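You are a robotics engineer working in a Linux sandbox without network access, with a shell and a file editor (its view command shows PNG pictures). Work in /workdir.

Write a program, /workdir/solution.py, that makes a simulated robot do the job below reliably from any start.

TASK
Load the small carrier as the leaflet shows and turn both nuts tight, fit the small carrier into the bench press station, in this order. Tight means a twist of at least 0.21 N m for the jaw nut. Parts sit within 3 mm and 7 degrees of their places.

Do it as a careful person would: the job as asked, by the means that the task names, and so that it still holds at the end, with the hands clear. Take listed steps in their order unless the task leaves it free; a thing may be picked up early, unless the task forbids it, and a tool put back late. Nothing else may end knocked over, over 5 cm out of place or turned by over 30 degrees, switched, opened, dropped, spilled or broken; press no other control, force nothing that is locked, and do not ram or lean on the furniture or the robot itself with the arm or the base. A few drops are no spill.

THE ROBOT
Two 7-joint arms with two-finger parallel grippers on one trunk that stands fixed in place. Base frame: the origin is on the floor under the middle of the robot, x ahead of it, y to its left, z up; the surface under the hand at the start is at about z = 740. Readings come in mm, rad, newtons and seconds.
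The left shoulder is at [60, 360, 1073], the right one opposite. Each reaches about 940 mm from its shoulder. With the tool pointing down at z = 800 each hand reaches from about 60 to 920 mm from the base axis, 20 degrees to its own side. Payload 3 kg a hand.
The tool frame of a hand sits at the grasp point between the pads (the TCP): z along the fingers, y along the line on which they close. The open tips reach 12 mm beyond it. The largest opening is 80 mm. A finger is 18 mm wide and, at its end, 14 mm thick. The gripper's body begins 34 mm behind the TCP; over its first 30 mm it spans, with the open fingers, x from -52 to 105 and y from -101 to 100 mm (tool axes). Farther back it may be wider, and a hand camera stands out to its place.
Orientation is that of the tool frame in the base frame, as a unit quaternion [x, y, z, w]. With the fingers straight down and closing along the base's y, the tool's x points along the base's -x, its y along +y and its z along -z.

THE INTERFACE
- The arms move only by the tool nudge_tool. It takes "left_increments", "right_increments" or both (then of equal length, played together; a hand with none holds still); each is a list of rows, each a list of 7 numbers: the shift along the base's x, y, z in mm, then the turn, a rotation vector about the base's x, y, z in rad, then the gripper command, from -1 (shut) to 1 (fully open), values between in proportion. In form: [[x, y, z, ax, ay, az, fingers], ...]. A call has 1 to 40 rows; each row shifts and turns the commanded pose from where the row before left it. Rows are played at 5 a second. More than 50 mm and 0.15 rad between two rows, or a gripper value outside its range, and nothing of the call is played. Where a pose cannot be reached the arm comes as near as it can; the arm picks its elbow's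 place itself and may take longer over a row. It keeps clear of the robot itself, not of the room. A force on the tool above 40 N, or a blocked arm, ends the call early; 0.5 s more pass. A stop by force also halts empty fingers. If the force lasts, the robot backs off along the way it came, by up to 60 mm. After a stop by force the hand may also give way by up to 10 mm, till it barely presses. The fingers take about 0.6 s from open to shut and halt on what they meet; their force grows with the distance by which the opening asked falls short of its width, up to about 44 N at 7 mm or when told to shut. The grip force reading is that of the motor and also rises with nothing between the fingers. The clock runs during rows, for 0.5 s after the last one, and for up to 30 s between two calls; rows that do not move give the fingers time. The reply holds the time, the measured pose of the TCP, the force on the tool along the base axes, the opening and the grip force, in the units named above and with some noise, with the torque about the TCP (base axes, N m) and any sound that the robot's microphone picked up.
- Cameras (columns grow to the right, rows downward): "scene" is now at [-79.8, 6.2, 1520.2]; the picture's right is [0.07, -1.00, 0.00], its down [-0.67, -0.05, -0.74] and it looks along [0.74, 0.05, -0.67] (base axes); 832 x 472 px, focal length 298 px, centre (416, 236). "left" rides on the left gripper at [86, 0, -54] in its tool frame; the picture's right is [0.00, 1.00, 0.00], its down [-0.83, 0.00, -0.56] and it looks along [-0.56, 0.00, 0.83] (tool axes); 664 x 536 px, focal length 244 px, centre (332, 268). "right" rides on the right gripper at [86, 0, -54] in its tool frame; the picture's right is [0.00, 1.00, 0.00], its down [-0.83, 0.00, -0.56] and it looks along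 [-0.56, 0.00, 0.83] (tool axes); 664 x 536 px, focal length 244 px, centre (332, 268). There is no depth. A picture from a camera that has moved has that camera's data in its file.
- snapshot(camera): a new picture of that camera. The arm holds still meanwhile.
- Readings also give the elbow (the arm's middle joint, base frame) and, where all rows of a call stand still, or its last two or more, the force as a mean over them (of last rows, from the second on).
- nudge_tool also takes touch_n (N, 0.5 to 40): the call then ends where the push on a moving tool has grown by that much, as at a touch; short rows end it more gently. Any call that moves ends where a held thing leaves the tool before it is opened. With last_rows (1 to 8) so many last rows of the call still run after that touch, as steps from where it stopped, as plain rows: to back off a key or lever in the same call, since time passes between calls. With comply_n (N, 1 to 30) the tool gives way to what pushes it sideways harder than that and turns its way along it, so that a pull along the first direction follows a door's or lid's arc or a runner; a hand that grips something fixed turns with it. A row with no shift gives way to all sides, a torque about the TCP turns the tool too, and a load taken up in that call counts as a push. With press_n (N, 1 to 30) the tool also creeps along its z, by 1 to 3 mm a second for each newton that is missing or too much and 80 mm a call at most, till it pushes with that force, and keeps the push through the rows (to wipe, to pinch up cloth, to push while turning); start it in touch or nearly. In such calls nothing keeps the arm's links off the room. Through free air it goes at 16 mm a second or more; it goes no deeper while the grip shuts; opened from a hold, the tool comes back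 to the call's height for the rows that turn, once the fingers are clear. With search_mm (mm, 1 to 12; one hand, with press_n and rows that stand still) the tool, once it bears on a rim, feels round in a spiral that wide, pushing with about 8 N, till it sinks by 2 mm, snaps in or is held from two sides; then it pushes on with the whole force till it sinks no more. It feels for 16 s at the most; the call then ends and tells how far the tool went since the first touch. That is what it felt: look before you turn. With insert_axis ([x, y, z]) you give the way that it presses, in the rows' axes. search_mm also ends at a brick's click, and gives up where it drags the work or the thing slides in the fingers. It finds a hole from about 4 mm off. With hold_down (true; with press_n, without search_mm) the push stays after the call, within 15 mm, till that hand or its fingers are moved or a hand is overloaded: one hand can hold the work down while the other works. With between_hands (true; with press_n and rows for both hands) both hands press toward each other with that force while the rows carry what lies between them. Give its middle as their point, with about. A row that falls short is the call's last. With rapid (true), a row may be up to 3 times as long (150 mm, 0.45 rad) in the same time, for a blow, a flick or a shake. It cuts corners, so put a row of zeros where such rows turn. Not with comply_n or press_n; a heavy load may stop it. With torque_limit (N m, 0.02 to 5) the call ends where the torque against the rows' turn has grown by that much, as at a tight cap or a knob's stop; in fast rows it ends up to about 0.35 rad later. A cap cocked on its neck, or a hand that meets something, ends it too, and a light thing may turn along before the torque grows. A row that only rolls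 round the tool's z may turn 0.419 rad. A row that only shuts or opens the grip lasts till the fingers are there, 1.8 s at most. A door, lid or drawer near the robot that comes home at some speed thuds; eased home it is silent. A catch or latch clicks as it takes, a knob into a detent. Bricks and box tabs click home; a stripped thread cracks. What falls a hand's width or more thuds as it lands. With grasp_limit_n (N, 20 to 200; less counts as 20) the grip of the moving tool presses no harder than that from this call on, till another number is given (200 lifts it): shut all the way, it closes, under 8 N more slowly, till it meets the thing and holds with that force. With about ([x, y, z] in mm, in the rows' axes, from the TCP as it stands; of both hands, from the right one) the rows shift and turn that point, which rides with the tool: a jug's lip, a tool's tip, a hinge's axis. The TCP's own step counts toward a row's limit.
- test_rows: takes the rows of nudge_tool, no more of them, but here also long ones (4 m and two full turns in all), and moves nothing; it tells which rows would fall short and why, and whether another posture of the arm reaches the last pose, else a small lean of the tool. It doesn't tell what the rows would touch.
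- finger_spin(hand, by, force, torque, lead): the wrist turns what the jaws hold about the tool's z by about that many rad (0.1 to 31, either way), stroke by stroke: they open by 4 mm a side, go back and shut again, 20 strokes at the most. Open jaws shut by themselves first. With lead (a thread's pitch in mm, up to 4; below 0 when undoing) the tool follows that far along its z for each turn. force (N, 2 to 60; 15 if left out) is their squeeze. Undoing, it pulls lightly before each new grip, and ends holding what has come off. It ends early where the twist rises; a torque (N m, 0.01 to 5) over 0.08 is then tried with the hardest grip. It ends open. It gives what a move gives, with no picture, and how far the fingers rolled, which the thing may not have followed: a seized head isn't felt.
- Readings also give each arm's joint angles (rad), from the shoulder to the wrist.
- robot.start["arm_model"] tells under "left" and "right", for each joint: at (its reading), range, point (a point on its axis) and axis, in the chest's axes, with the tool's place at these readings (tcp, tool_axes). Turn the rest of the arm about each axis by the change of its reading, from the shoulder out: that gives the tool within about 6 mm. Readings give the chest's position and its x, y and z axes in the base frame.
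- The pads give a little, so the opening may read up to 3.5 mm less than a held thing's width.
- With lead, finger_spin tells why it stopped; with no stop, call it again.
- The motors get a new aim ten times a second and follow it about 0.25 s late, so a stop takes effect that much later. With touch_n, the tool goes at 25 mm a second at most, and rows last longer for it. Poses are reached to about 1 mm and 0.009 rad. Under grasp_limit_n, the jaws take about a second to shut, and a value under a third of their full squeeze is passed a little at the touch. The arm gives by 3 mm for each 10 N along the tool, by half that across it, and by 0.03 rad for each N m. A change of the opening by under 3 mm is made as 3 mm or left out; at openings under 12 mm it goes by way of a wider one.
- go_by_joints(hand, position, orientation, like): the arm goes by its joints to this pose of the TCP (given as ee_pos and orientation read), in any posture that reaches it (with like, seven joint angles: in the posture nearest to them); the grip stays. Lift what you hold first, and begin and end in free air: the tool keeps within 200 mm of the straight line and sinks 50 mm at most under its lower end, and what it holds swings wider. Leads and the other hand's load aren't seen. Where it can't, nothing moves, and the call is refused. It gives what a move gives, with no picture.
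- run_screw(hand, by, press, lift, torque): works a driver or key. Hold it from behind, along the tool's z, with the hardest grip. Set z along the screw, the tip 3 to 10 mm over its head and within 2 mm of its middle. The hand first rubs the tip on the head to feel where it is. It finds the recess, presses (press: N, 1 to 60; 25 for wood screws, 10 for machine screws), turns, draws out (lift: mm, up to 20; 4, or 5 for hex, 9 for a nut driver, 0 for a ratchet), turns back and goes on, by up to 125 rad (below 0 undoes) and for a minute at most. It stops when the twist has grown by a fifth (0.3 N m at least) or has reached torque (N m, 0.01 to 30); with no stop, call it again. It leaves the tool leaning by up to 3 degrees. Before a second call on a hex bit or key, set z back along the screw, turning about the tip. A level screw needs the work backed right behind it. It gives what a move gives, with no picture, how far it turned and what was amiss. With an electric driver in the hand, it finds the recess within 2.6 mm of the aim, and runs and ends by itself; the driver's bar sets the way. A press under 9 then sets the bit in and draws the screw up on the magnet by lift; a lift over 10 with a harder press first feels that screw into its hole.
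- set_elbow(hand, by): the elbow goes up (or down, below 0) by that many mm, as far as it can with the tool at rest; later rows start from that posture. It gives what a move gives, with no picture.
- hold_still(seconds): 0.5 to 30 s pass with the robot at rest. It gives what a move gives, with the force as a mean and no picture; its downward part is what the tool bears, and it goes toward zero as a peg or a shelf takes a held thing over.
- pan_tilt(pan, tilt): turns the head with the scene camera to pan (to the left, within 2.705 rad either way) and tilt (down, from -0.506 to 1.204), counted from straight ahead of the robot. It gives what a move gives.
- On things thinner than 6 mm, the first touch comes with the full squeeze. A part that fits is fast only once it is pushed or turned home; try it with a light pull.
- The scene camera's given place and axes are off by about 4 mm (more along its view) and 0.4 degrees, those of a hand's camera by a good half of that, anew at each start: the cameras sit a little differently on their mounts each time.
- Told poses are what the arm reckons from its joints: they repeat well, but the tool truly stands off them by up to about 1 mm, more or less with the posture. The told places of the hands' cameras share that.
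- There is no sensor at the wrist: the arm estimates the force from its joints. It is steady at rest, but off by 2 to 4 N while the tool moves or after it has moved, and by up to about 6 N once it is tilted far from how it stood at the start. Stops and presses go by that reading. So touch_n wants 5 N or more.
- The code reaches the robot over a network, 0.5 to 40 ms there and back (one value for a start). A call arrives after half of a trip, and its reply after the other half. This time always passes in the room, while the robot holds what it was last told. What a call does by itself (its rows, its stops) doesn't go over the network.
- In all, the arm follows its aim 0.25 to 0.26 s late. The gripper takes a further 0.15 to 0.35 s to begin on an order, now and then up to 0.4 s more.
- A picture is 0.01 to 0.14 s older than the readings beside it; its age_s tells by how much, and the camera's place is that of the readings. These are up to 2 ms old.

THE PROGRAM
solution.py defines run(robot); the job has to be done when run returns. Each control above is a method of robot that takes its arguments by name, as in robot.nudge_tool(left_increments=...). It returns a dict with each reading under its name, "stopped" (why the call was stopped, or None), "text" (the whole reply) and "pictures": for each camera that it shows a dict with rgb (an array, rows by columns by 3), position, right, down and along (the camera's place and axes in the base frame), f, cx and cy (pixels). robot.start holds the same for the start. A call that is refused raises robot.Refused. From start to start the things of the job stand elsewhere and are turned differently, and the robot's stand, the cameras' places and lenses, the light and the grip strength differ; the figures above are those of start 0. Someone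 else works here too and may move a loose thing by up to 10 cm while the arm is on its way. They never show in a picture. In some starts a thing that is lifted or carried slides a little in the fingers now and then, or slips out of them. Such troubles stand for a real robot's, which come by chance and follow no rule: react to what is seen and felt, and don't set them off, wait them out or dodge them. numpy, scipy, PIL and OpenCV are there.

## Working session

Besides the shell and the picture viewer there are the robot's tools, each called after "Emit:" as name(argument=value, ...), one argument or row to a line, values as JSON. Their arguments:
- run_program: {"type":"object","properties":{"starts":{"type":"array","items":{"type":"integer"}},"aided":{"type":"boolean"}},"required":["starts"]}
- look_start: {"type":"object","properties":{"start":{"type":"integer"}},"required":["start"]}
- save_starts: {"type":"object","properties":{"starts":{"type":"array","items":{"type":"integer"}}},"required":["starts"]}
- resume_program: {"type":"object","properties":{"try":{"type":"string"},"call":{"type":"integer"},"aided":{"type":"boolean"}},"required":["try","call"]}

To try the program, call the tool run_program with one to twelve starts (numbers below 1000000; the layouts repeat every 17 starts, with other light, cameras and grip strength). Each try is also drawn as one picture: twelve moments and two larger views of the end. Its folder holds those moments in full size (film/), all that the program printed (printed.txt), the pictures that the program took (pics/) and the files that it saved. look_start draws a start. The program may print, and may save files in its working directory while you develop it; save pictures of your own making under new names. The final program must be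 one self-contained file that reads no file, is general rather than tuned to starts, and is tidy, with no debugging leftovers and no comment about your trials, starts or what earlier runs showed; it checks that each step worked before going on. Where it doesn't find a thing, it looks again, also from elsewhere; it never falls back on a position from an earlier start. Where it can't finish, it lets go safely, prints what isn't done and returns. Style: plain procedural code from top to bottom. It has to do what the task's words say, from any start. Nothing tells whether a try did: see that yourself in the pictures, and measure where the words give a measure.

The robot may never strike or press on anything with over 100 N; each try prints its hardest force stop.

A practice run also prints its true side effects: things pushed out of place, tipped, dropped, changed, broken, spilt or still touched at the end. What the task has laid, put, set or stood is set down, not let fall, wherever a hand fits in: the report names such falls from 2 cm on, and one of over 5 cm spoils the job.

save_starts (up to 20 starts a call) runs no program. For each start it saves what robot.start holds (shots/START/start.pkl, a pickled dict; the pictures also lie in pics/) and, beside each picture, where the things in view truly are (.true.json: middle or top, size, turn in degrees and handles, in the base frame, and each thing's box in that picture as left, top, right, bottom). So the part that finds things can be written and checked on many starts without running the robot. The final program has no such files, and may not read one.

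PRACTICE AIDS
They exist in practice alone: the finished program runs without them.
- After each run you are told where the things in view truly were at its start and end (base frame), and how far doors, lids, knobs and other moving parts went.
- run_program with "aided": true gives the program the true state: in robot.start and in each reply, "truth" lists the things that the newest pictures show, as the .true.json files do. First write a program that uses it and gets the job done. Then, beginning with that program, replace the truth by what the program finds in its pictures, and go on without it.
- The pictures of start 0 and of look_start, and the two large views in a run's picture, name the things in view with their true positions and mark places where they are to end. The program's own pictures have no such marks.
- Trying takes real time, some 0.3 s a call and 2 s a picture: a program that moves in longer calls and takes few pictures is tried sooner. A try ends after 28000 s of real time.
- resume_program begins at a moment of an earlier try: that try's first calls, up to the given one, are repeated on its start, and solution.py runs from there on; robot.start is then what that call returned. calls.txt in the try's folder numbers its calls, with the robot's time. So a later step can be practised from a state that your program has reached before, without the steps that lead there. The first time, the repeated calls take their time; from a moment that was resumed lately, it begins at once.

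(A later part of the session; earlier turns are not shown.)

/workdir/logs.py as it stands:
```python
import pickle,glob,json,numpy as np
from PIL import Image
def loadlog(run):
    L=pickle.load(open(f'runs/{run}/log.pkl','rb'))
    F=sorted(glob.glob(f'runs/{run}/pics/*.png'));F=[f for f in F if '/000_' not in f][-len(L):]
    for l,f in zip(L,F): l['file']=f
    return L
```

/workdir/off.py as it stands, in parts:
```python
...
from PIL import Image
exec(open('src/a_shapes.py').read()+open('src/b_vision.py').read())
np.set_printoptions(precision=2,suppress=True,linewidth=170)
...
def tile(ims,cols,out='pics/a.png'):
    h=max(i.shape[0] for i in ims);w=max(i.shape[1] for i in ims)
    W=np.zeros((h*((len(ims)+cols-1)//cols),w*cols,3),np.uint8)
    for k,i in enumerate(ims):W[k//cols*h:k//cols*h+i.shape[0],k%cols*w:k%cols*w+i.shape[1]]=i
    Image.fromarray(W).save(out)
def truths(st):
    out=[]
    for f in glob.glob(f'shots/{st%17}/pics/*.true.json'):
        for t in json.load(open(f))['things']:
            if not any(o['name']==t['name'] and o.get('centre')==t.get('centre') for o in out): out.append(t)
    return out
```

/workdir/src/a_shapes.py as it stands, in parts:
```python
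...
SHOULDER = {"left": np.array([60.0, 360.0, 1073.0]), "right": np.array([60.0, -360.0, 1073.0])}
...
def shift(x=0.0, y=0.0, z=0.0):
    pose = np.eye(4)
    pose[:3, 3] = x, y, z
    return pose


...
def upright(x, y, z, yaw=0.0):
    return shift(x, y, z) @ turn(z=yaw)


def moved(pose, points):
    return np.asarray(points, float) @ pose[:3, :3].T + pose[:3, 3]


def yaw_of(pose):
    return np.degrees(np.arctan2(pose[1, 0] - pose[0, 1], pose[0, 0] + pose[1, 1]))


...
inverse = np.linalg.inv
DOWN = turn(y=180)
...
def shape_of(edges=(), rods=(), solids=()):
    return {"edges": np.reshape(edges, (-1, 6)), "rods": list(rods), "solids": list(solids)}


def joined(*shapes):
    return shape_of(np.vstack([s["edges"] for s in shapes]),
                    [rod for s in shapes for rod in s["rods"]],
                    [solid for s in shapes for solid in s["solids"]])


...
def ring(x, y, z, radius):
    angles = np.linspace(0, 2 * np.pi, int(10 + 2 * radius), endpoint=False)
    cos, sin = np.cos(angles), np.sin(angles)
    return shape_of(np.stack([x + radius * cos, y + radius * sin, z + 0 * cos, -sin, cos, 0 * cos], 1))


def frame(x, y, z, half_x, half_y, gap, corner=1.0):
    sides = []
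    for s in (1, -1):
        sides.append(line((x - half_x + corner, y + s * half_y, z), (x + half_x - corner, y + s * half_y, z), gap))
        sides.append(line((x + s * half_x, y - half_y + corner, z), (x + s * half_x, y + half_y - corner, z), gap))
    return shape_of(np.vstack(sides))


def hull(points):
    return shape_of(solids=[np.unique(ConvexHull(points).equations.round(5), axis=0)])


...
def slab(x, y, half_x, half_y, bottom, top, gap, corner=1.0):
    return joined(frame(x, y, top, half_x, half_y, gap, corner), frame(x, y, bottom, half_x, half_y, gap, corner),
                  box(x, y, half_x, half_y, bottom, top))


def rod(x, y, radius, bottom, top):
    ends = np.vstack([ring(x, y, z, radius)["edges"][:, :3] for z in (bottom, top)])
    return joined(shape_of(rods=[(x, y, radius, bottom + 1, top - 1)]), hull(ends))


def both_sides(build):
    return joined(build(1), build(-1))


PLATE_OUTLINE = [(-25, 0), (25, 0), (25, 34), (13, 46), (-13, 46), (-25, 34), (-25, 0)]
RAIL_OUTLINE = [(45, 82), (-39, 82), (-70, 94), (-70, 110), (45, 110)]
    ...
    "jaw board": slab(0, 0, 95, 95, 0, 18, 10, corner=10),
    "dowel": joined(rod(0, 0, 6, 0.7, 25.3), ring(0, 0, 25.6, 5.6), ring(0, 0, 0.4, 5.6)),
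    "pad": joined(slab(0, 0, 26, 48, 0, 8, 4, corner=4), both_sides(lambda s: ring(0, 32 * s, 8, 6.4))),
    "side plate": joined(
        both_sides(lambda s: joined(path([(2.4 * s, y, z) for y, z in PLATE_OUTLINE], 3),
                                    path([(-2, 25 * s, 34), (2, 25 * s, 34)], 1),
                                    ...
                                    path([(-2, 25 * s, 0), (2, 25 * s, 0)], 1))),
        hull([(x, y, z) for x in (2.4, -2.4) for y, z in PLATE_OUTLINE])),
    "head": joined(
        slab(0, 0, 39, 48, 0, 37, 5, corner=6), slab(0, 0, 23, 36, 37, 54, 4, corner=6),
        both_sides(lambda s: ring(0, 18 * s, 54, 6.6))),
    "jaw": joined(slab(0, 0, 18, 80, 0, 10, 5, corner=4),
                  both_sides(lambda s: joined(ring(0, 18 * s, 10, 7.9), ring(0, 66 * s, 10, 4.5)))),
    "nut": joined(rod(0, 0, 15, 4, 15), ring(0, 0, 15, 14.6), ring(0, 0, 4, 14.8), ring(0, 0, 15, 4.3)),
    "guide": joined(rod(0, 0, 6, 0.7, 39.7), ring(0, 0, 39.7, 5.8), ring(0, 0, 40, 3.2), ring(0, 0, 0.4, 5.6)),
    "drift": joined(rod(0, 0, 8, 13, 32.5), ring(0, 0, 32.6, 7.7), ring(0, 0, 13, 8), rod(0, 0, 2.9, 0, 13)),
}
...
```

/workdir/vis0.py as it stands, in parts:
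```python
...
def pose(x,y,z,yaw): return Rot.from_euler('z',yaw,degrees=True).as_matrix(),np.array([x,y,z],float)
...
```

```bash
cd /workdir && python - <<'EOF'
s=open('src/a_shapes.py').read()
s=s.replace('''def rod(x, y, radius, bottom, top):
    ends = np.vstack([ring(x, y, z, radius)["edges"][:, :3] for z in (bottom, top)])
    return joined(shape_of(rods=[(x, y, radius, bottom + 1, top - 1)]), hull(ends))
''','''def rod(x, y, radius, bottom, top):
    ends = np.vstack([ring(x, y, z, radius)["edges"][:, :3] for z in (bottom, top)])
    return joined(shape_of(rods=[(x, y, radius, bottom + 1, top - 1)]), hull(ends))


def cylinder(radius, bottom, top, chamfer):
    rims = joined(ring(0, 0, bottom + chamfer, radius), ring(0, 0, top - chamfer, radius),
                  ring(0, 0, top, radius - chamfer))
    return joined(rims, shape_of(rods=[(0, 0, radius, bottom + chamfer, top - chamfer)]), hull(rims["edges"][:, :3]))
''')
s=s.replace('''joined(rod(0, 0, 6, 0.7, 25.3), ring(0, 0, 25.6, 5.6), ring(0, 0, 0.4, 5.6))''','cylinder(6, 0, 26.4, 1)')
s=s.replace('''joined(rod(0, 0, 15, 4, 15), ring(0, 0, 15, 14.6), ring(0, 0, 4, 14.8), ring(0, 0, 15, 4.3))''','joined(cylinder(14.7, 6, 15, 0.1), ring(0, 0, 15, 4.3))')
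s=s.replace('''joined(rod(0, 0, 6, 0.7, 39.7), ring(0, 0, 39.7, 5.8), ring(0, 0, 40, 3.2), ring(0, 0, 0.4, 5.6))''','joined(cylinder(5.8, 0, 40, 0.6), ring(0, 0, 40, 3.4))')
s=s.replace('''joined(rod(0, 0, 8, 13, 32.5), ring(0, 0, 32.6, 7.7), ring(0, 0, 13, 8), rod(0, 0, 2.9, 0, 13))''','joined(cylinder(7.7, 13, 33, 0.7), rod(0, 0, 2.9, 0, 13))')
s=s.replace('slab(0, 0, 39, 48, 0, 37, 5, corner=6)','slab(0, 0, 38.8, 48.2, 1, 37, 5, corner=6)').replace('54, 6.6)','54, 6.8)')
s=s.replace('(2.4 * s, y, z)','(2.7 * s, y, z)').replace('(2.4, -2.4)','(2.7, -2.7)')
open('src/a_shapes.py','w').write(s)
EOF
python -c "
from logs import *
for r in ('010_start1','011_start1','012_start1','013_start1'):
    print(r,[(i,l['tag'],l['cam'][0]) for i,l in enumerate(loadlog(r))])
"
```

```text
010_start1 [(0, '', 'l'), (1, 'pre carrier dowel', 'l'), (2, 'held carrier dowel', 'l'), (3, 'hover carrier dowel', 'l'), (4, 'in carrier dowel', 'l'), (5, 'after carrier dowel', 'l'), (6, 'pre carrier dowel', 'l'), (7, 'held carrier dowel', 'l'), (8, 'hover carrier dowel', 'l'), (9, 'in carrier dowel', 'l'), (10, 'after carrier dowel', 'l'), (11, 'pre nylon pad', 'l'), (12, 'held nylon pad', 'l'), (13, 'hover nylon pad', 'l'), (14, 'in nylon pad', 'l'), (15, 'after nylon pad', 'l'), (16, 'pre side plate', 'l'), (17, 'held side plate', 'l'), (18, 'hover side plate', 'l'), (19, 'in side plate', 'l'), (20, 'after side plate', 'l'), (21, 'pre side plate', 'l'), (22, 'held side plate', 'l'), (23, 'hover side plate', 'l'), (24, 'in side plate', 'l'), (25, 'after side plate', 'l'), (26, 'pre finned head', 'l'), (27, 'held finned head', 'l'), (28, 'hover finned head', 'l'), (29, 'in finned head', 'l'), (30, 'after finned head', 'l')]
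011_start1 [(0, '', 's'), (1, 'pre clamp jaw', 'r'), (2, 'held clamp jaw', 'r'), (3, 'hover clamp jaw', 'r'), (4, 'in clamp jaw', 'r'), (5, 'after clamp jaw', 'r'), (6, 'pre jaw nut', 'r'), (7, 'held jaw nut', 'r'), (8, 'hover jaw nut', 'r'), (9, 'nut on', 'r'), (10, 'spun', 'r'), (11, 'spun', 'r'), (12, 'spun', 'r'), (13, 'pre jaw nut', 'r'), (14, 'held jaw nut', 'r'), (15, 'hover jaw nut', 'r'), (16, 'nut on', 'r'), (17, 'spun', 'r'), (18, 'spun', 'r'), (19, 'spun', 'r'), (20, 'spun', 'r')]
012_start1 [(0, '', 's'), (1, 'spun', 'r'), (2, 'pre jaw nut', 'r'), (3, 'held jaw nut', 'r'), (4, 'hover jaw nut', 'r'), (5, 'spun', 'r'), (6, 'spun', 'r'), (7, 'spun', 'r'), (8, 'spun', 'r')]
013_start1 [(0, '', 's'), (1, '', 'r'), (2, '', 'r'), (3, '', 'r'), (4, '', 'r'), (5, '', 'r'), (6, '', 'r'), (7, 'pre short guide', 'r'), (8, 'held short guide', 'r'), (9, 'hover short guide', 'r'), (10, 'in short guide', 'r'), (11, 'after short guide', 'r'), (12, 'pre short guide', 'r'), (13, 'held short guide', 'r'), (14, 'hover short guide', 'r'), (15, 'in short guide', 'r'), (16, 'after short guide', 'r'), (17, 'pre guide drift', 'r'), (18, 'held guide drift', 'r'), (19, 'hover guide drift', 'r'), (20, 'in guide drift', 'r'), (21, 'after guide drift', 'r'), (22, 'pre guide drift', 'r'), (23, 'held guide drift', 'r'), (24, 'hover guide drift', 'r'), (25, 'in guide drift', 'r'), (26, 'after guide drift', 'r'), (27, '', 's'), (28, '', 'l'), (29, '', 'l'), (30, '', 'l'), (31, '', 'l'), (32, '', 'l')]
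```

```bash
cd /workdir && cat > t5.py <<'EOF'
from off import *
from logs import *
A=loadlog('010_start1');B=loadlog('011_start1');C=loadlog('013_start1')
sel=[A[8],A[9],A[13],A[14],A[23],A[24],A[28],A[29],B[3],B[4],B[15],B[16],C[14],C[15],C[24],C[25]]
tile([cv2.resize(np.array(Image.open(l['file']).convert('RGB'))[::-1,::-1][70:,100:564],None,fx=1,fy=1) for l in sel],4)
EOF
python t5.py
```

```text
(no output)
```

View /workdir/pics/a.png

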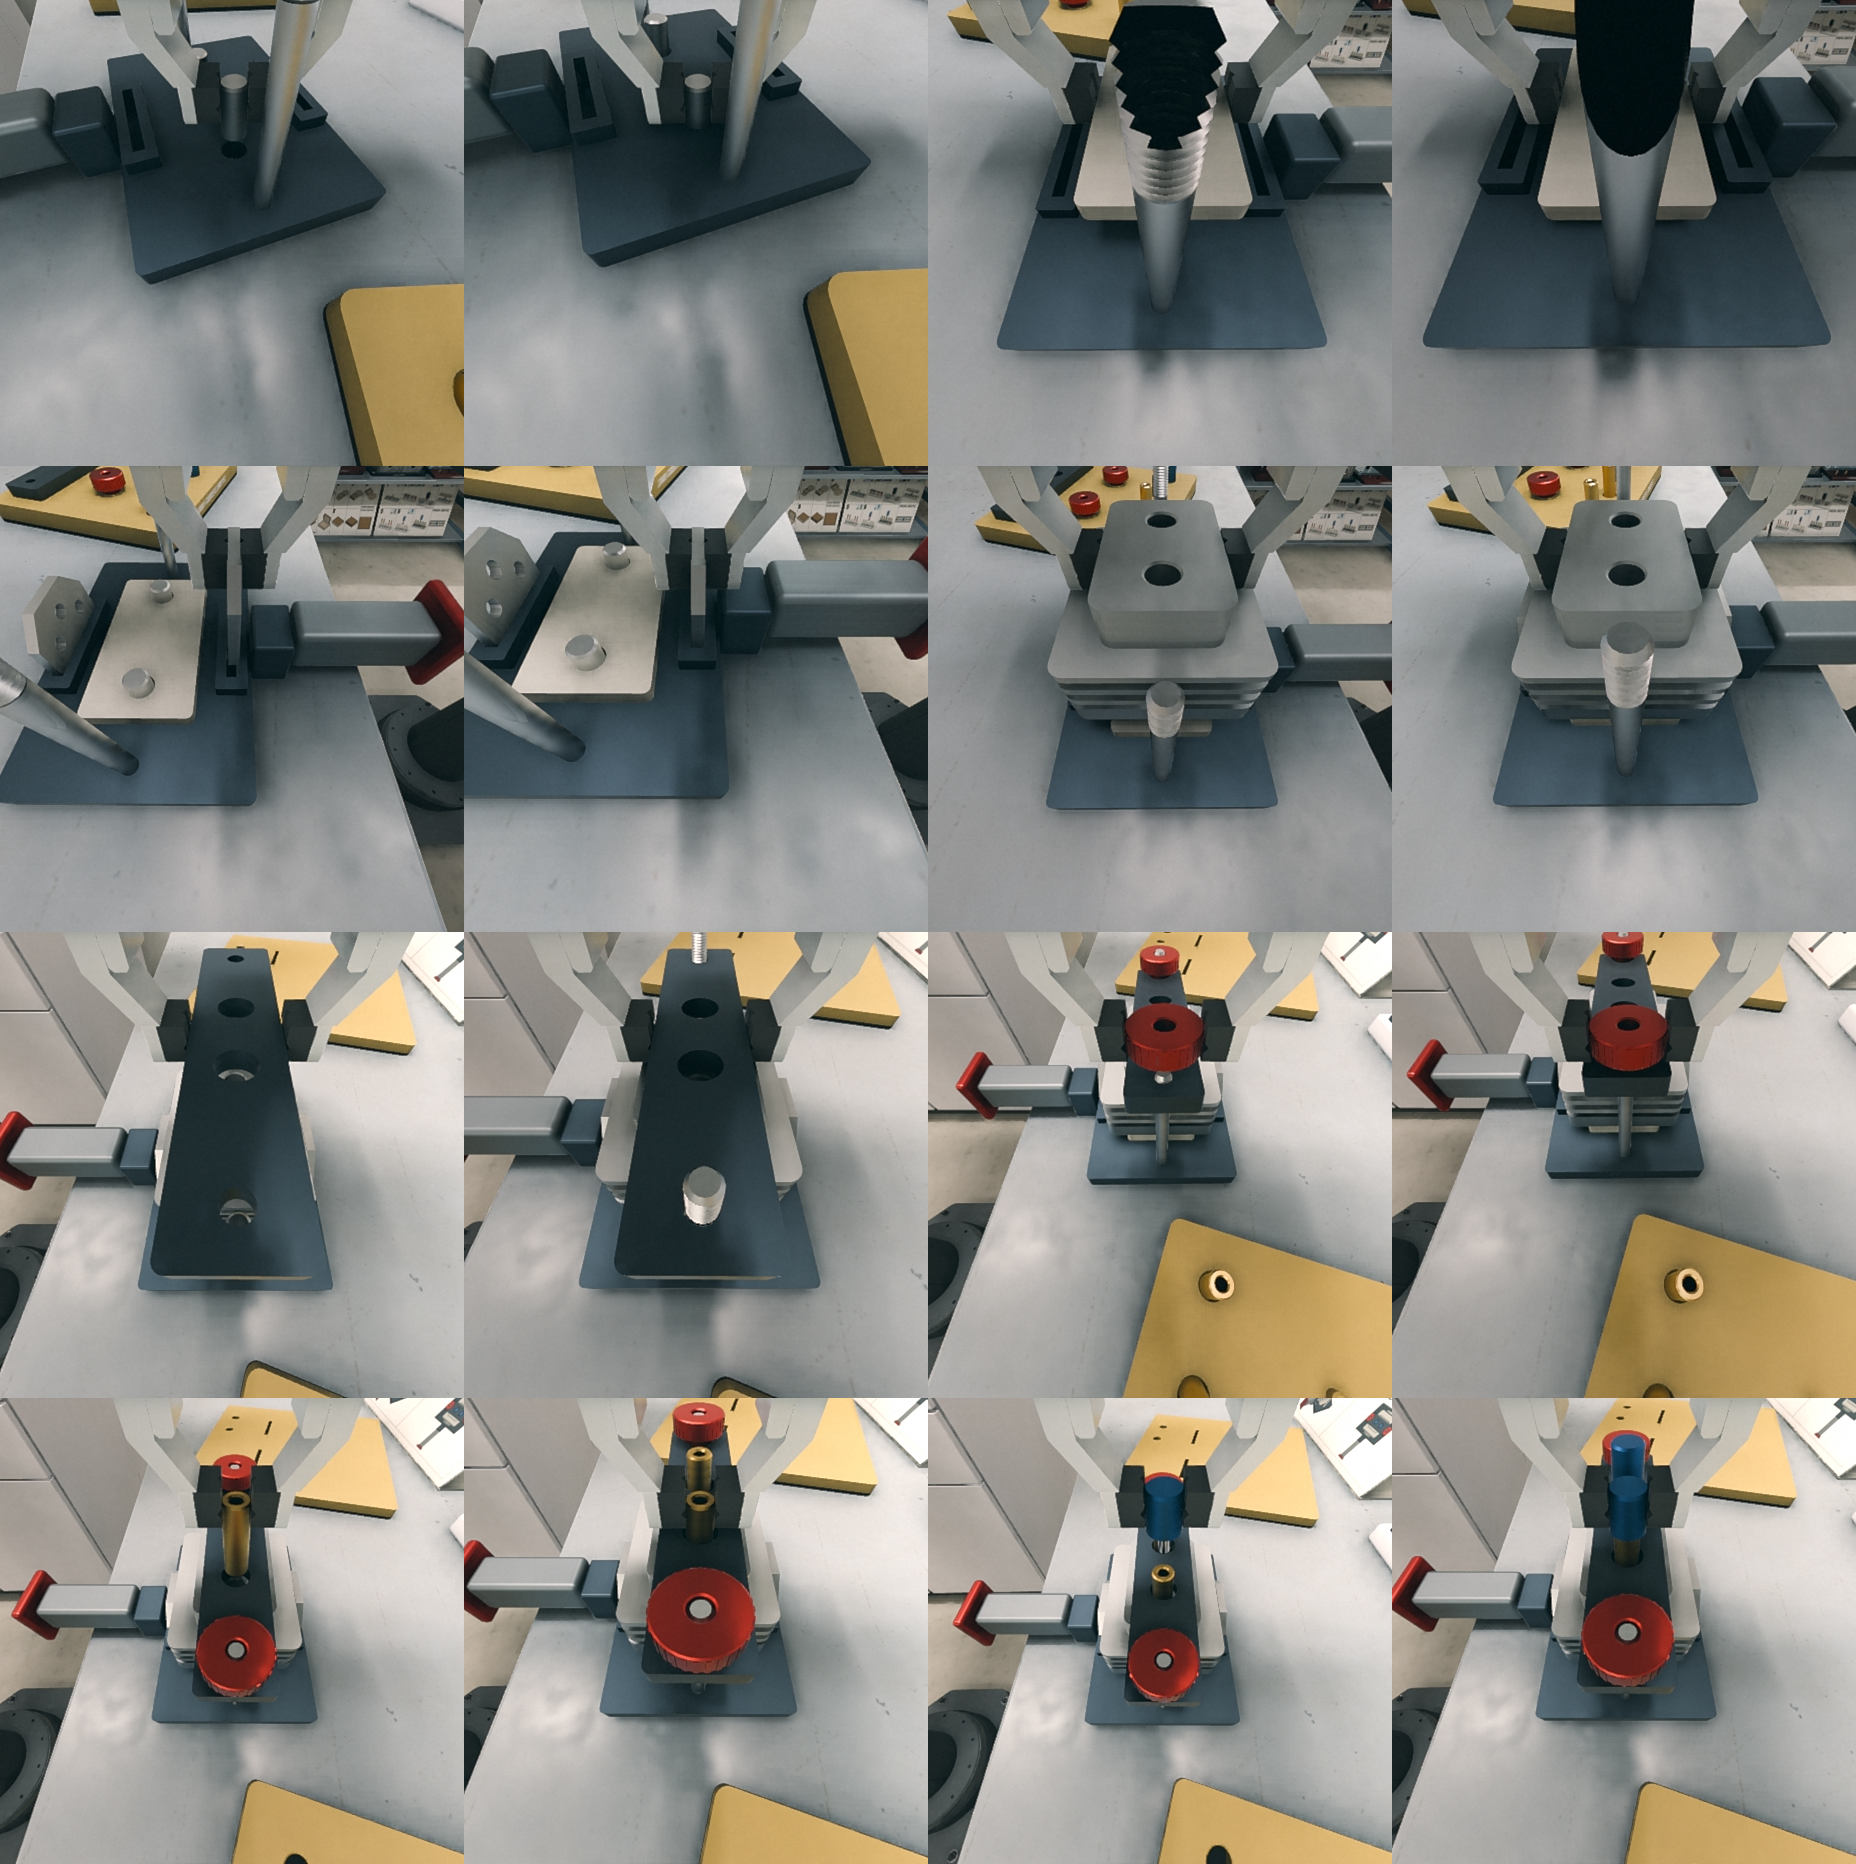

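```bash
cd /workdir && cut -c1-170 runs/016_start1/printed.txt | head -50; cat > t6.py <<'EOF'
from off import *
def slack(hand,pose):
    v=SHOULDER[hand]-moved(pose,(0,0,-207));a=v@pose[:3,2]
    return 719-np.hypot(np.linalg.norm(v-a*pose[:3,2])-88,a)
def clear(pose,boards):
    pts=np.vstack([frame(0,0,0,54,80,8)['edges'][:,:3],frame(-104,0,0,50,20,8)['edges'][:,:3]])
    return [np.linalg.norm(np.maximum(abs(moved(inverse(b)@pose,pts)[:,:2])-h,0),axis=1).min().round() for b,h in boards]
for st in range(17):
    T={t['name']:t for t in truths(st)}
    f=lambda n,o:upright(*T[n]['centre'][:2],740,T[n]['yaw']+90)@shift(*o)
    hb=f('finned head',(-60,-62));jb=f('clamp jaw',(-62,0));c=f('small carrier',(49.5,0))
    B=[(hb,(130,125)),(jb,(95,95))]
    best=max(((min(clear(upright(x,y,740),B)),x,y) for x in (640,) for y in range(50,141,5)),key=lambda q:min(q[0],25)-0.1*abs(q[2]-90))
    jaw=upright(*T['clamp jaw']['centre'][:2],771,yaw_of(jb)+90)@DOWN
    j2=jb@shift(-30,0)@inverse(jb)@jaw
    print(st,'car',c[:2,3],round(yaw_of(c)),'work',best,'rest',clear(upright(840,90,740),B),'jaw',jaw[:2,3],round(yaw_of(jb)),'slack',slack('right',jaw).round(),slack('right',j2).round(),'nut',[slack('right',jb@shift(-5.5,s*40,33)@DOWN).round() for s in (1,-1)],'pad/head',[slack('left',hb@shift(60,s*62,28)@DOWN).round() for s in (-1,1)])
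EOF
python t6.py | sed 's/np.float64//g'
```

```text
[640.49 101.14   0.  ] -1.0
   settle 3 [-0.36  0.33  0.1 ] cmd-off [-0.78 -0.47  0.3 ]
start [0.0, 0.07, -0.04] nut 154 825 car -91 591 102 jaw [813.0, 825.0]
189.8 -0.1 -0.13 [0.3, -0.6, -0.1] nut 114 825 car -91 591 102 jaw [814.0, 825.0]
149.5 0.06 -0.01 [1.1, -0.3, 0.7] nut 74 825 car -91 591 102 jaw [814.0, 825.0]
110.0 -0.02 -0.04 [0.3, 0.1, 0.0] nut 34 824 car -91 591 102 jaw [814.0, 824.0]
69.9 0.07 0.08 [-1.0, 0.3, -2.2] nut -6 824 car -91 591 102 jaw [814.0, 824.0]
29.5 0.1 -0.01 [0.3, -1.2, -3.4] nut -45 824 car -91 591 102 jaw [814.0, 824.0]
-10.4 0.09 -0.1 [1.1, 0.1, -2.6] nut -85 824 car -91 591 102 jaw [814.0, 824.0]
-50.3 0.17 0.09 [1.9, 0.5, -2.9] nut -124 824 car -123 565 138 jaw [814.0, 824.0]
open [0.04, -0.01, -0.13] nut -124 824 car -123 565 138 jaw [814.0, 824.0]
   settle 3 [-0.43 -0.11 -0.3 ] cmd-off [ 0.14  0.14 -0.1 ]
start [0.16, 0.18, 0.0] nut 124 824 car -123 565 138 jaw [814.0, 824.0]
227.0 0.26 0.34 [-1.4, -0.4, 1.3] nut 124 824 car -123 565 138 jaw [814.0, 824.0]
223.9 0.42 0.41 [-1.9, 0.6, 0.4] nut 123 824 car -124 566 138 jaw [814.0, 824.0]
221.0 0.32 0.29 [-1.5, 3.3, -0.3] nut 122 824 car -124 566 138 jaw [814.0, 824.0]
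217.8 0.45 0.31 [-2.3, -0.9, 1.3] nut 122 824 car -124 566 138 jaw [814.0, 824.0]
214.8 0.18 0.03 [0.9, 2.7, -0.4] nut 122 824 car -124 566 138 jaw [814.0, 824.0]
211.9 0.12 0.1 [-1.8, 3.7, 0.3] nut 122 824 car -124 566 138 jaw [814.0, 824.0]
open [-0.13, 0.0, -0.11] nut 122 824 car -124 566 138 jaw [814.0, 824.0]
   settle 3 [0.64 0.54 0.8 ] cmd-off [0.82 0.88 0.2 ]
start [-0.13, -0.17, 0.03] nut -125 824 car -124 566 138 jaw [814.0, 824.0]
226.8 0.09 0.05 [-0.5, 0.9, 0.4] nut -125 824 car -124 566 138 jaw [814.0, 824.0]
223.5 -0.18 -0.24 [1.7, 1.0, 0.8] nut -125 824 car -124 566 138 jaw [814.0, 824.0]
220.7 0.09 -0.06 [1.6, 0.5, 0.5] nut -125 824 car -124 566 138 jaw [814.0, 824.0]
218.0 0.31 0.21 [0.3, -4.4, 0.6] nut -125 824 car -125 566 138 jaw [814.0, 824.0]
215.2 0.36 0.09 [3.4, 3.2, 0.1] nut -127 824 car -126 566 141 jaw [814.0, 824.0]
212.2 0.34 0.22 [2.3, -4.0, -0.2] nut -129 824 car -128 565 143 jaw [814.0, 824.0]
open [0.04, 0.09, -0.05] nut -129 824 car -128 565 144 jaw [814.0, 824.0]
0 car [742.98  83.23] 32 work ((109.0), 640, 90) rest [(94.0), (116.0)] jaw [ 803. -202.] 1 slack 41.0 70.0 nut [(97.0), (114.0)] pad/head [(49.0), (33.0)]
1 car [702.49 122.86] 1 work ((28.0), 640, 100) rest [(60.0), (60.0)] jaw [ 769. -145.] -17 slack 59.0 84.0 nut [(89.0), (137.0)] pad/head [(82.0), (49.0)]
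2 car [731.5  93. ] 0 work ((20.0), 640, 90) rest [(41.0), (54.0)] jaw [ 708. -104.] 2 slack 103.0 131.0 nut [(150.0), (179.0)] pad/head [(69.0), (83.0)]
3 car [717.38  95.45] 4 work ((29.0), 640, 90) rest [(37.0), (55.0)] jaw [ 743. -135.] -8 slack 81.0 107.0 nut [(120.0), (158.0)] pad/head [(62.0), (49.0)]
4 car [722.43  47.41] -3 work ((39.0), 640, 90) rest [(23.0), (70.0)] jaw [ 736. -151.] -2 slack 92.0 120.0 nut [(140.0), (168.0)] pad/head [(116.0), (103.0)]
5 car [772.47  81.27] -2 work ((59.0), 640, 90) rest [(56.0), (36.0)] jaw [ 778. -120.] 23 slack 43.0 73.0 nut [(112.0), (106.0)] pad/head [(109.0), (56.0)]
6 car [758.34  70.53] -17 work ((80.0), 640, 90) rest [(82.0), (67.0)] jaw [ 775. -143.] 32 slack 53.0 82.0 nut [(128.0), (105.0)] pad/head [(73.0), (33.0)]
7 car [763.71  78.76] -28 work ((59.0), 640, 90) rest [(76.0), (85.0)] jaw [ 797. -175.] -12 slack 40.0 67.0 nut [(80.0), (118.0)] pad/head [(108.0), (95.0)]
8 car [726.43  38.41] -3 work ((71.0), 640, 90) rest [(109.0), (77.0)] jaw [ 873. -209.] -22 slack -26.0 -1.0 nut [(6.0), (52.0)] pad/head [(48.0), (74.0)]
9 car [752.22  78.87] -24 work ((77.0), 640, 90) rest [(68.0), (63.0)] jaw [ 852. -150.] 5 slack -19.0 11.0 nut [(39.0), (54.0)] pad/head [(100.0), (90.0)]
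10 car [789.89  93.74] 9 work ((33.0), 640, 90) rest [(70.0), (61.0)] jaw [ 832. -147.] 3 slack -0.0 29.0 nut [(55.0), (74.0)] pad/head [(42.0), (74.0)]
11 car [765.43  63.41] -3 work ((69.0), 640, 90) rest [(30.0), (75.0)] jaw [ 859. -196.] -20 slack -15.0 10.0 nut [(19.0), (63.0)] pad/head [(52.0), (26.0)]
12 car [719.23  87.86] -13 work ((40.0), 640, 90) rest [(70.0), (39.0)] jaw [ 746. -119.] 7 slack 73.0 102.0 nut [(128.0), (146.0)] pad/head [(52.0), (70.0)]
13 car [701.38  51.45] 4 work ((32.0), 640, 90) rest [(90.0), (88.0)] jaw [ 853. -175.] 3 slack -13.0 16.0 nut [(44.0), (59.0)] pad/head [(60.0), (114.0)]
14 car [714.02  50.11] -8 work ((58.0), 640, 90) rest [(80.0), (74.0)] jaw [ 856. -164.] 15 slack -19.0 11.0 nut [(48.0), (46.0)] pad/head [(66.0), (78.0)]
15 car [755.42  87.71] -12 work ((76.0), 640, 90) rest [(60.0), (75.0)] jaw [ 868. -174.] -9 slack -28.0 -1.0 nut [(17.0), (49.0)] pad/head [(103.0), (50.0)]
16 car [771.58  65.36] -16 work ((57.0), 640, 90) rest [(64.0), (121.0)] jaw [ 851. -208.] -2 slack -5.0 24.0 nut [(50.0), (69.0)] pad/head [(18.0), (24.0)]
```

```bash
cd /workdir && grep -A4 '^spin' runs/011_start1/printed.txt runs/012_start1/printed.txt | cut -c20-330 | head -70; tail -25 runs/012_start1/printed.txt | cut -c1-250
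```

```text
nted.txt:spin r t 354.2 [639.2 166.8 842.8] [-60.93   0.49   0.38] F [0.4, 0.9, 0.0] T [0.02, 0.12, -0.08] w 45.5 0.0 
nted.txt-     > fingers rolled: 18.326
nted.txt-     > strokes: 7
nted.txt-   truth jaw nut [639.0, 167.0, 835.0] -60.0 tilt 0 [828.0, 843.0]
nted.txt-   truth small carrier [590.0, 100.0, 789.0] -89.0 tilt 0 [740.0, 838.0]
nted.txt:spin r t 419.1 [638.5 166.6 840.4] [-61.44   0.88   0.14] F [-0.4, 1.6, 0.4] T [-0.07, 0.0, 0.04] w 45.4 0.1 
nted.txt-     > fingers rolled: 15.708
nted.txt-     > strokes: 6
nted.txt-   truth jaw nut [638.0, 167.0, 832.0] 123.0 tilt 0 [825.0, 840.0]
nted.txt-   truth small carrier [590.0, 100.0, 789.0] -89.0 tilt 0 [740.0, 838.0]
nted.txt:spin r t 484.2 [638.6 167.2 836.9] [-61.75   0.75  -0.31] F [0.3, 0.0, -0.3] T [0.13, -0.04, -0.06] w 45.6 0.1 
nted.txt-     > fingers rolled: 15.708
nted.txt-     > strokes: 6
nted.txt-   truth jaw nut [638.0, 167.0, 829.0] -47.0 tilt 0 [822.0, 837.0]
nted.txt-   truth small carrier [590.0, 100.0, 789.0] -89.0 tilt 0 [740.0, 838.0]

nted.txt:spin r t 583.3 [639.9  35.4 859.1] [269.6    0.24   0.4 ] F [-0.3, -0.1, -0.9] T [0.13, -0.02, -0.08] w 46.0 0.0 
nted.txt-     > fingers rolled: 18.85
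nted.txt-     > strokes: 7
nted.txt-   truth jaw nut [640.0, 36.0, 842.0] -93.0 tilt 6 [833.0, 851.0]
nted.txt-   truth small carrier [590.0, 100.0, 789.0] -89.0 tilt 0 [740.0, 838.0]
nted.txt:spin r t 655.3 [640.7  34.8 862.2] [269.35   0.49   0.32] F [0.0, -0.3, -1.0] T [0.23, 0.01, -0.03] w 45.4 0.0 
nted.txt-     > fingers rolled: 15.708
nted.txt-     > strokes: 6
nted.txt-   truth jaw nut [641.0, 35.0, 842.0] 73.0 tilt 6 [833.0, 852.0]
nted.txt-   truth small carrier [590.0, 100.0, 789.0] -89.0 tilt 0 [740.0, 838.0]
nted.txt:spin r t 660.2 [640.7  34.4 863.2] [269.35   0.41   0.08] F [0.8, -0.6, -0.3] T [0.13, 0.05, -0.06] w 0.0 9.8 the jaws are shut, and hold nothing
nted.txt-     > fingers rolled: 0.0
nted.txt-     > strokes: 0
nted.txt-     > stopped: the jaws are shut, and hold nothing
nted.txt-   truth jaw nut [640.0, 36.0, 842.0] 68.0 tilt 6 [833.0, 852.0]

nted.txt:spin r t 663.2 [640.7  34.4 863.2] [269.35   0.49   0.16] F [0.8, -0.5, -0.4] T [0.16, 0.02, -0.08] w 0.0 10.1 the jaws are shut, and hold nothing
nted.txt-     > fingers rolled: 0.0
nted.txt-     > strokes: 0
nted.txt-     > stopped: the jaws are shut, and hold nothing
nted.txt-   truth jaw nut [640.0, 36.0, 842.0] 68.0 tilt 6 [833.0, 852.0]

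nted.txt:spin 2 r t 351.7 [640.8 167.1 843.8] [2.06 0.11 0.46] F [0.8, 1.1, 0.2] T [-0.06, 0.14, 0.03] w 45.5 0.1 
nted.txt-     > fingers rolled: 6.772
nted.txt-     > strokes: 10
nted.txt:spin -68 r t 419.6 [640.9 167.2 842.5] [-67.16   0.19  -0.13] F [0.0, 0.3, 0.3] T [0.06, -0.09, -0.13] w 45.5 0.0 
nted.txt-     > fingers rolled: 10.647
nted.txt-     > strokes: 9
nted.txt:spin 53 r t 491.8 [641.3 168.  841.2] [52.31 -0.05  0.36] F [0.0, -0.9, -1.0] T [0.19, 0.07, -0.02] w 45.4 0.0 
nted.txt-     > fingers rolled: 7.365
nted.txt-     > strokes: 9
nted.txt:spin 177 r t 564.4 [641.3 167.8 840. ] [174.5   -0.45   0.14] F [-1.4, -0.3, 0.9] T [0.17, -0.22, -0.09] w 45.4 0.0 
nted.txt-     > fingers rolled: 7.313
nted.txt-     > strokes: 10
nted.txt:spin 95 r t 572.2 [641.1 167.6 839.8] [93.97 -0.66  0.3 ] F [0.3, 0.8, 0.5] T [0.03, 0.0, -0.1] w 45.4 0.1 
nted.txt-     > fingers rolled: 1.396
nted.txt-     > strokes: 2
nted.txt-   truth jaw nut [641.0, 168.0, 832.0] 154.0 tilt 0 [825.0, 840.0]
nted.txt-   truth jaw nut [693.0, -163.0, 765.0] -107.0 tilt 0 [758.0, 773.0]

nted.txt:spin -86 r t 664.9 [640.4  34.4 844.4] [-91.3    0.01   0.81] F [0.6, -0.6, -0.9] T [0.17, 0.0, -0.05] w 45.4 0.0 
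nted.txt-     > fingers rolled: 18.85
nted.txt-     > strokes: 7
nted.txt-   truth jaw nut [641.0, 168.0, 832.0] 153.0 tilt 0 [825.0, 840.0]
nted.txt-   truth jaw nut [640.0, 36.0, 835.0] -92.0 tilt 0 [828.0, 843.0]

nted.txt:spin -78 r t 730.4 [640.4  35.3 841.1] [-82.3   -0.02   0.32] F [0.4, 1.2, 0.6] T [-0.01, 0.11, -0.06] w 45.4 0.1 
nted.txt-     > fingers rolled: 15.533
nted.txt-     > strokes: 6
nted.txt-   truth jaw nut [641.0, 168.0, 832.0] 153.0 tilt 0 [825.0, 840.0]
nted.txt-   truth jaw nut [640.0, 36.0, 832.0] 100.0 tilt 0 [825.0, 840.0]

nted.txt:spin 22 r t 769.0 [640.1  35.6 840.4] [24.49 -0.23  0.54] F [1.3, 0.6, -0.2] T [0.09, 0.16, -0.03] w 45.7 0.1 the twist at the wrist rose to the torque asked for
nted.txt-     > fingers rolled: 4.992
   truth clamp jaw [641.0, 102.0, 819.0] -91.0 tilt 0 [814.0, 824.0]
   truth small carrier [591.0, 102.0, 789.0] -90.0 tilt 0 [740.0, 838.0]
spin -78 r t 730.4 [640.4  35.3 841.1] [-82.3   -0.02   0.32] F [0.4, 1.2, 0.6] T [-0.01, 0.11, -0.06] w 45.4 0.1 
     > fingers rolled: 15.533
     > strokes: 6
   truth jaw nut [641.0, 168.0, 832.0] 153.0 tilt 0 [825.0, 840.0]
   truth jaw nut [640.0, 36.0, 832.0] 100.0 tilt 0 [825.0, 840.0]
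   truth clamp jaw [641.0, 102.0, 819.0] -91.0 tilt 0 [814.0, 824.0]
   truth small carrier [591.0, 102.0, 789.0] -90.0 tilt 0 [740.0, 838.0]
spin 22 r t 769.0 [640.1  35.6 840.4] [24.49 -0.23  0.54] F [1.3, 0.6, -0.2] T [0.09, 0.16, -0.03] w 45.7 0.1 the twist at the wrist rose to the torque asked for
     > fingers rolled: 4.992
     > strokes: 4
     > stopped: the twist at the wrist rose to the torque asked for
   truth jaw nut [641.0, 167.0, 832.0] 154.0 tilt 0 [825.0, 840.0]
   truth jaw nut [640.0, 35.0, 831.0] 159.0 tilt 0 [824.0, 839.0]
   truth clamp jaw [641.0, 102.0, 819.0] -91.0 tilt 1 [813.0, 825.0]
   truth small carrier [591.0, 102.0, 789.0] -90.0 tilt 0 [740.0, 838.0]
spin 18 r t 782.1 [639.7  35.4 840.3] [20.39 -0.1   0.56] F [0.5, -0.8, -0.7] T [0.17, -0.03, -0.15] w 44.6 0.1 the twist at the wrist rose to the torque asked for
     > fingers rolled: 0.035
     > strokes: 2
     > stopped: the twist at the wrist rose to the torque asked for
   truth jaw nut [641.0, 167.0, 832.0] 154.0 tilt 0 [825.0, 840.0]
   truth jaw nut [640.0, 35.0, 831.0] 156.0 tilt 0 [824.0, 839.0]
   truth clamp jaw [641.0, 101.0, 819.0] -91.0 tilt 1 [813.0, 825.0]
   truth small carrier [591.0, 102.0, 789.0] -91.0 tilt 0 [740.0, 838.0]
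```

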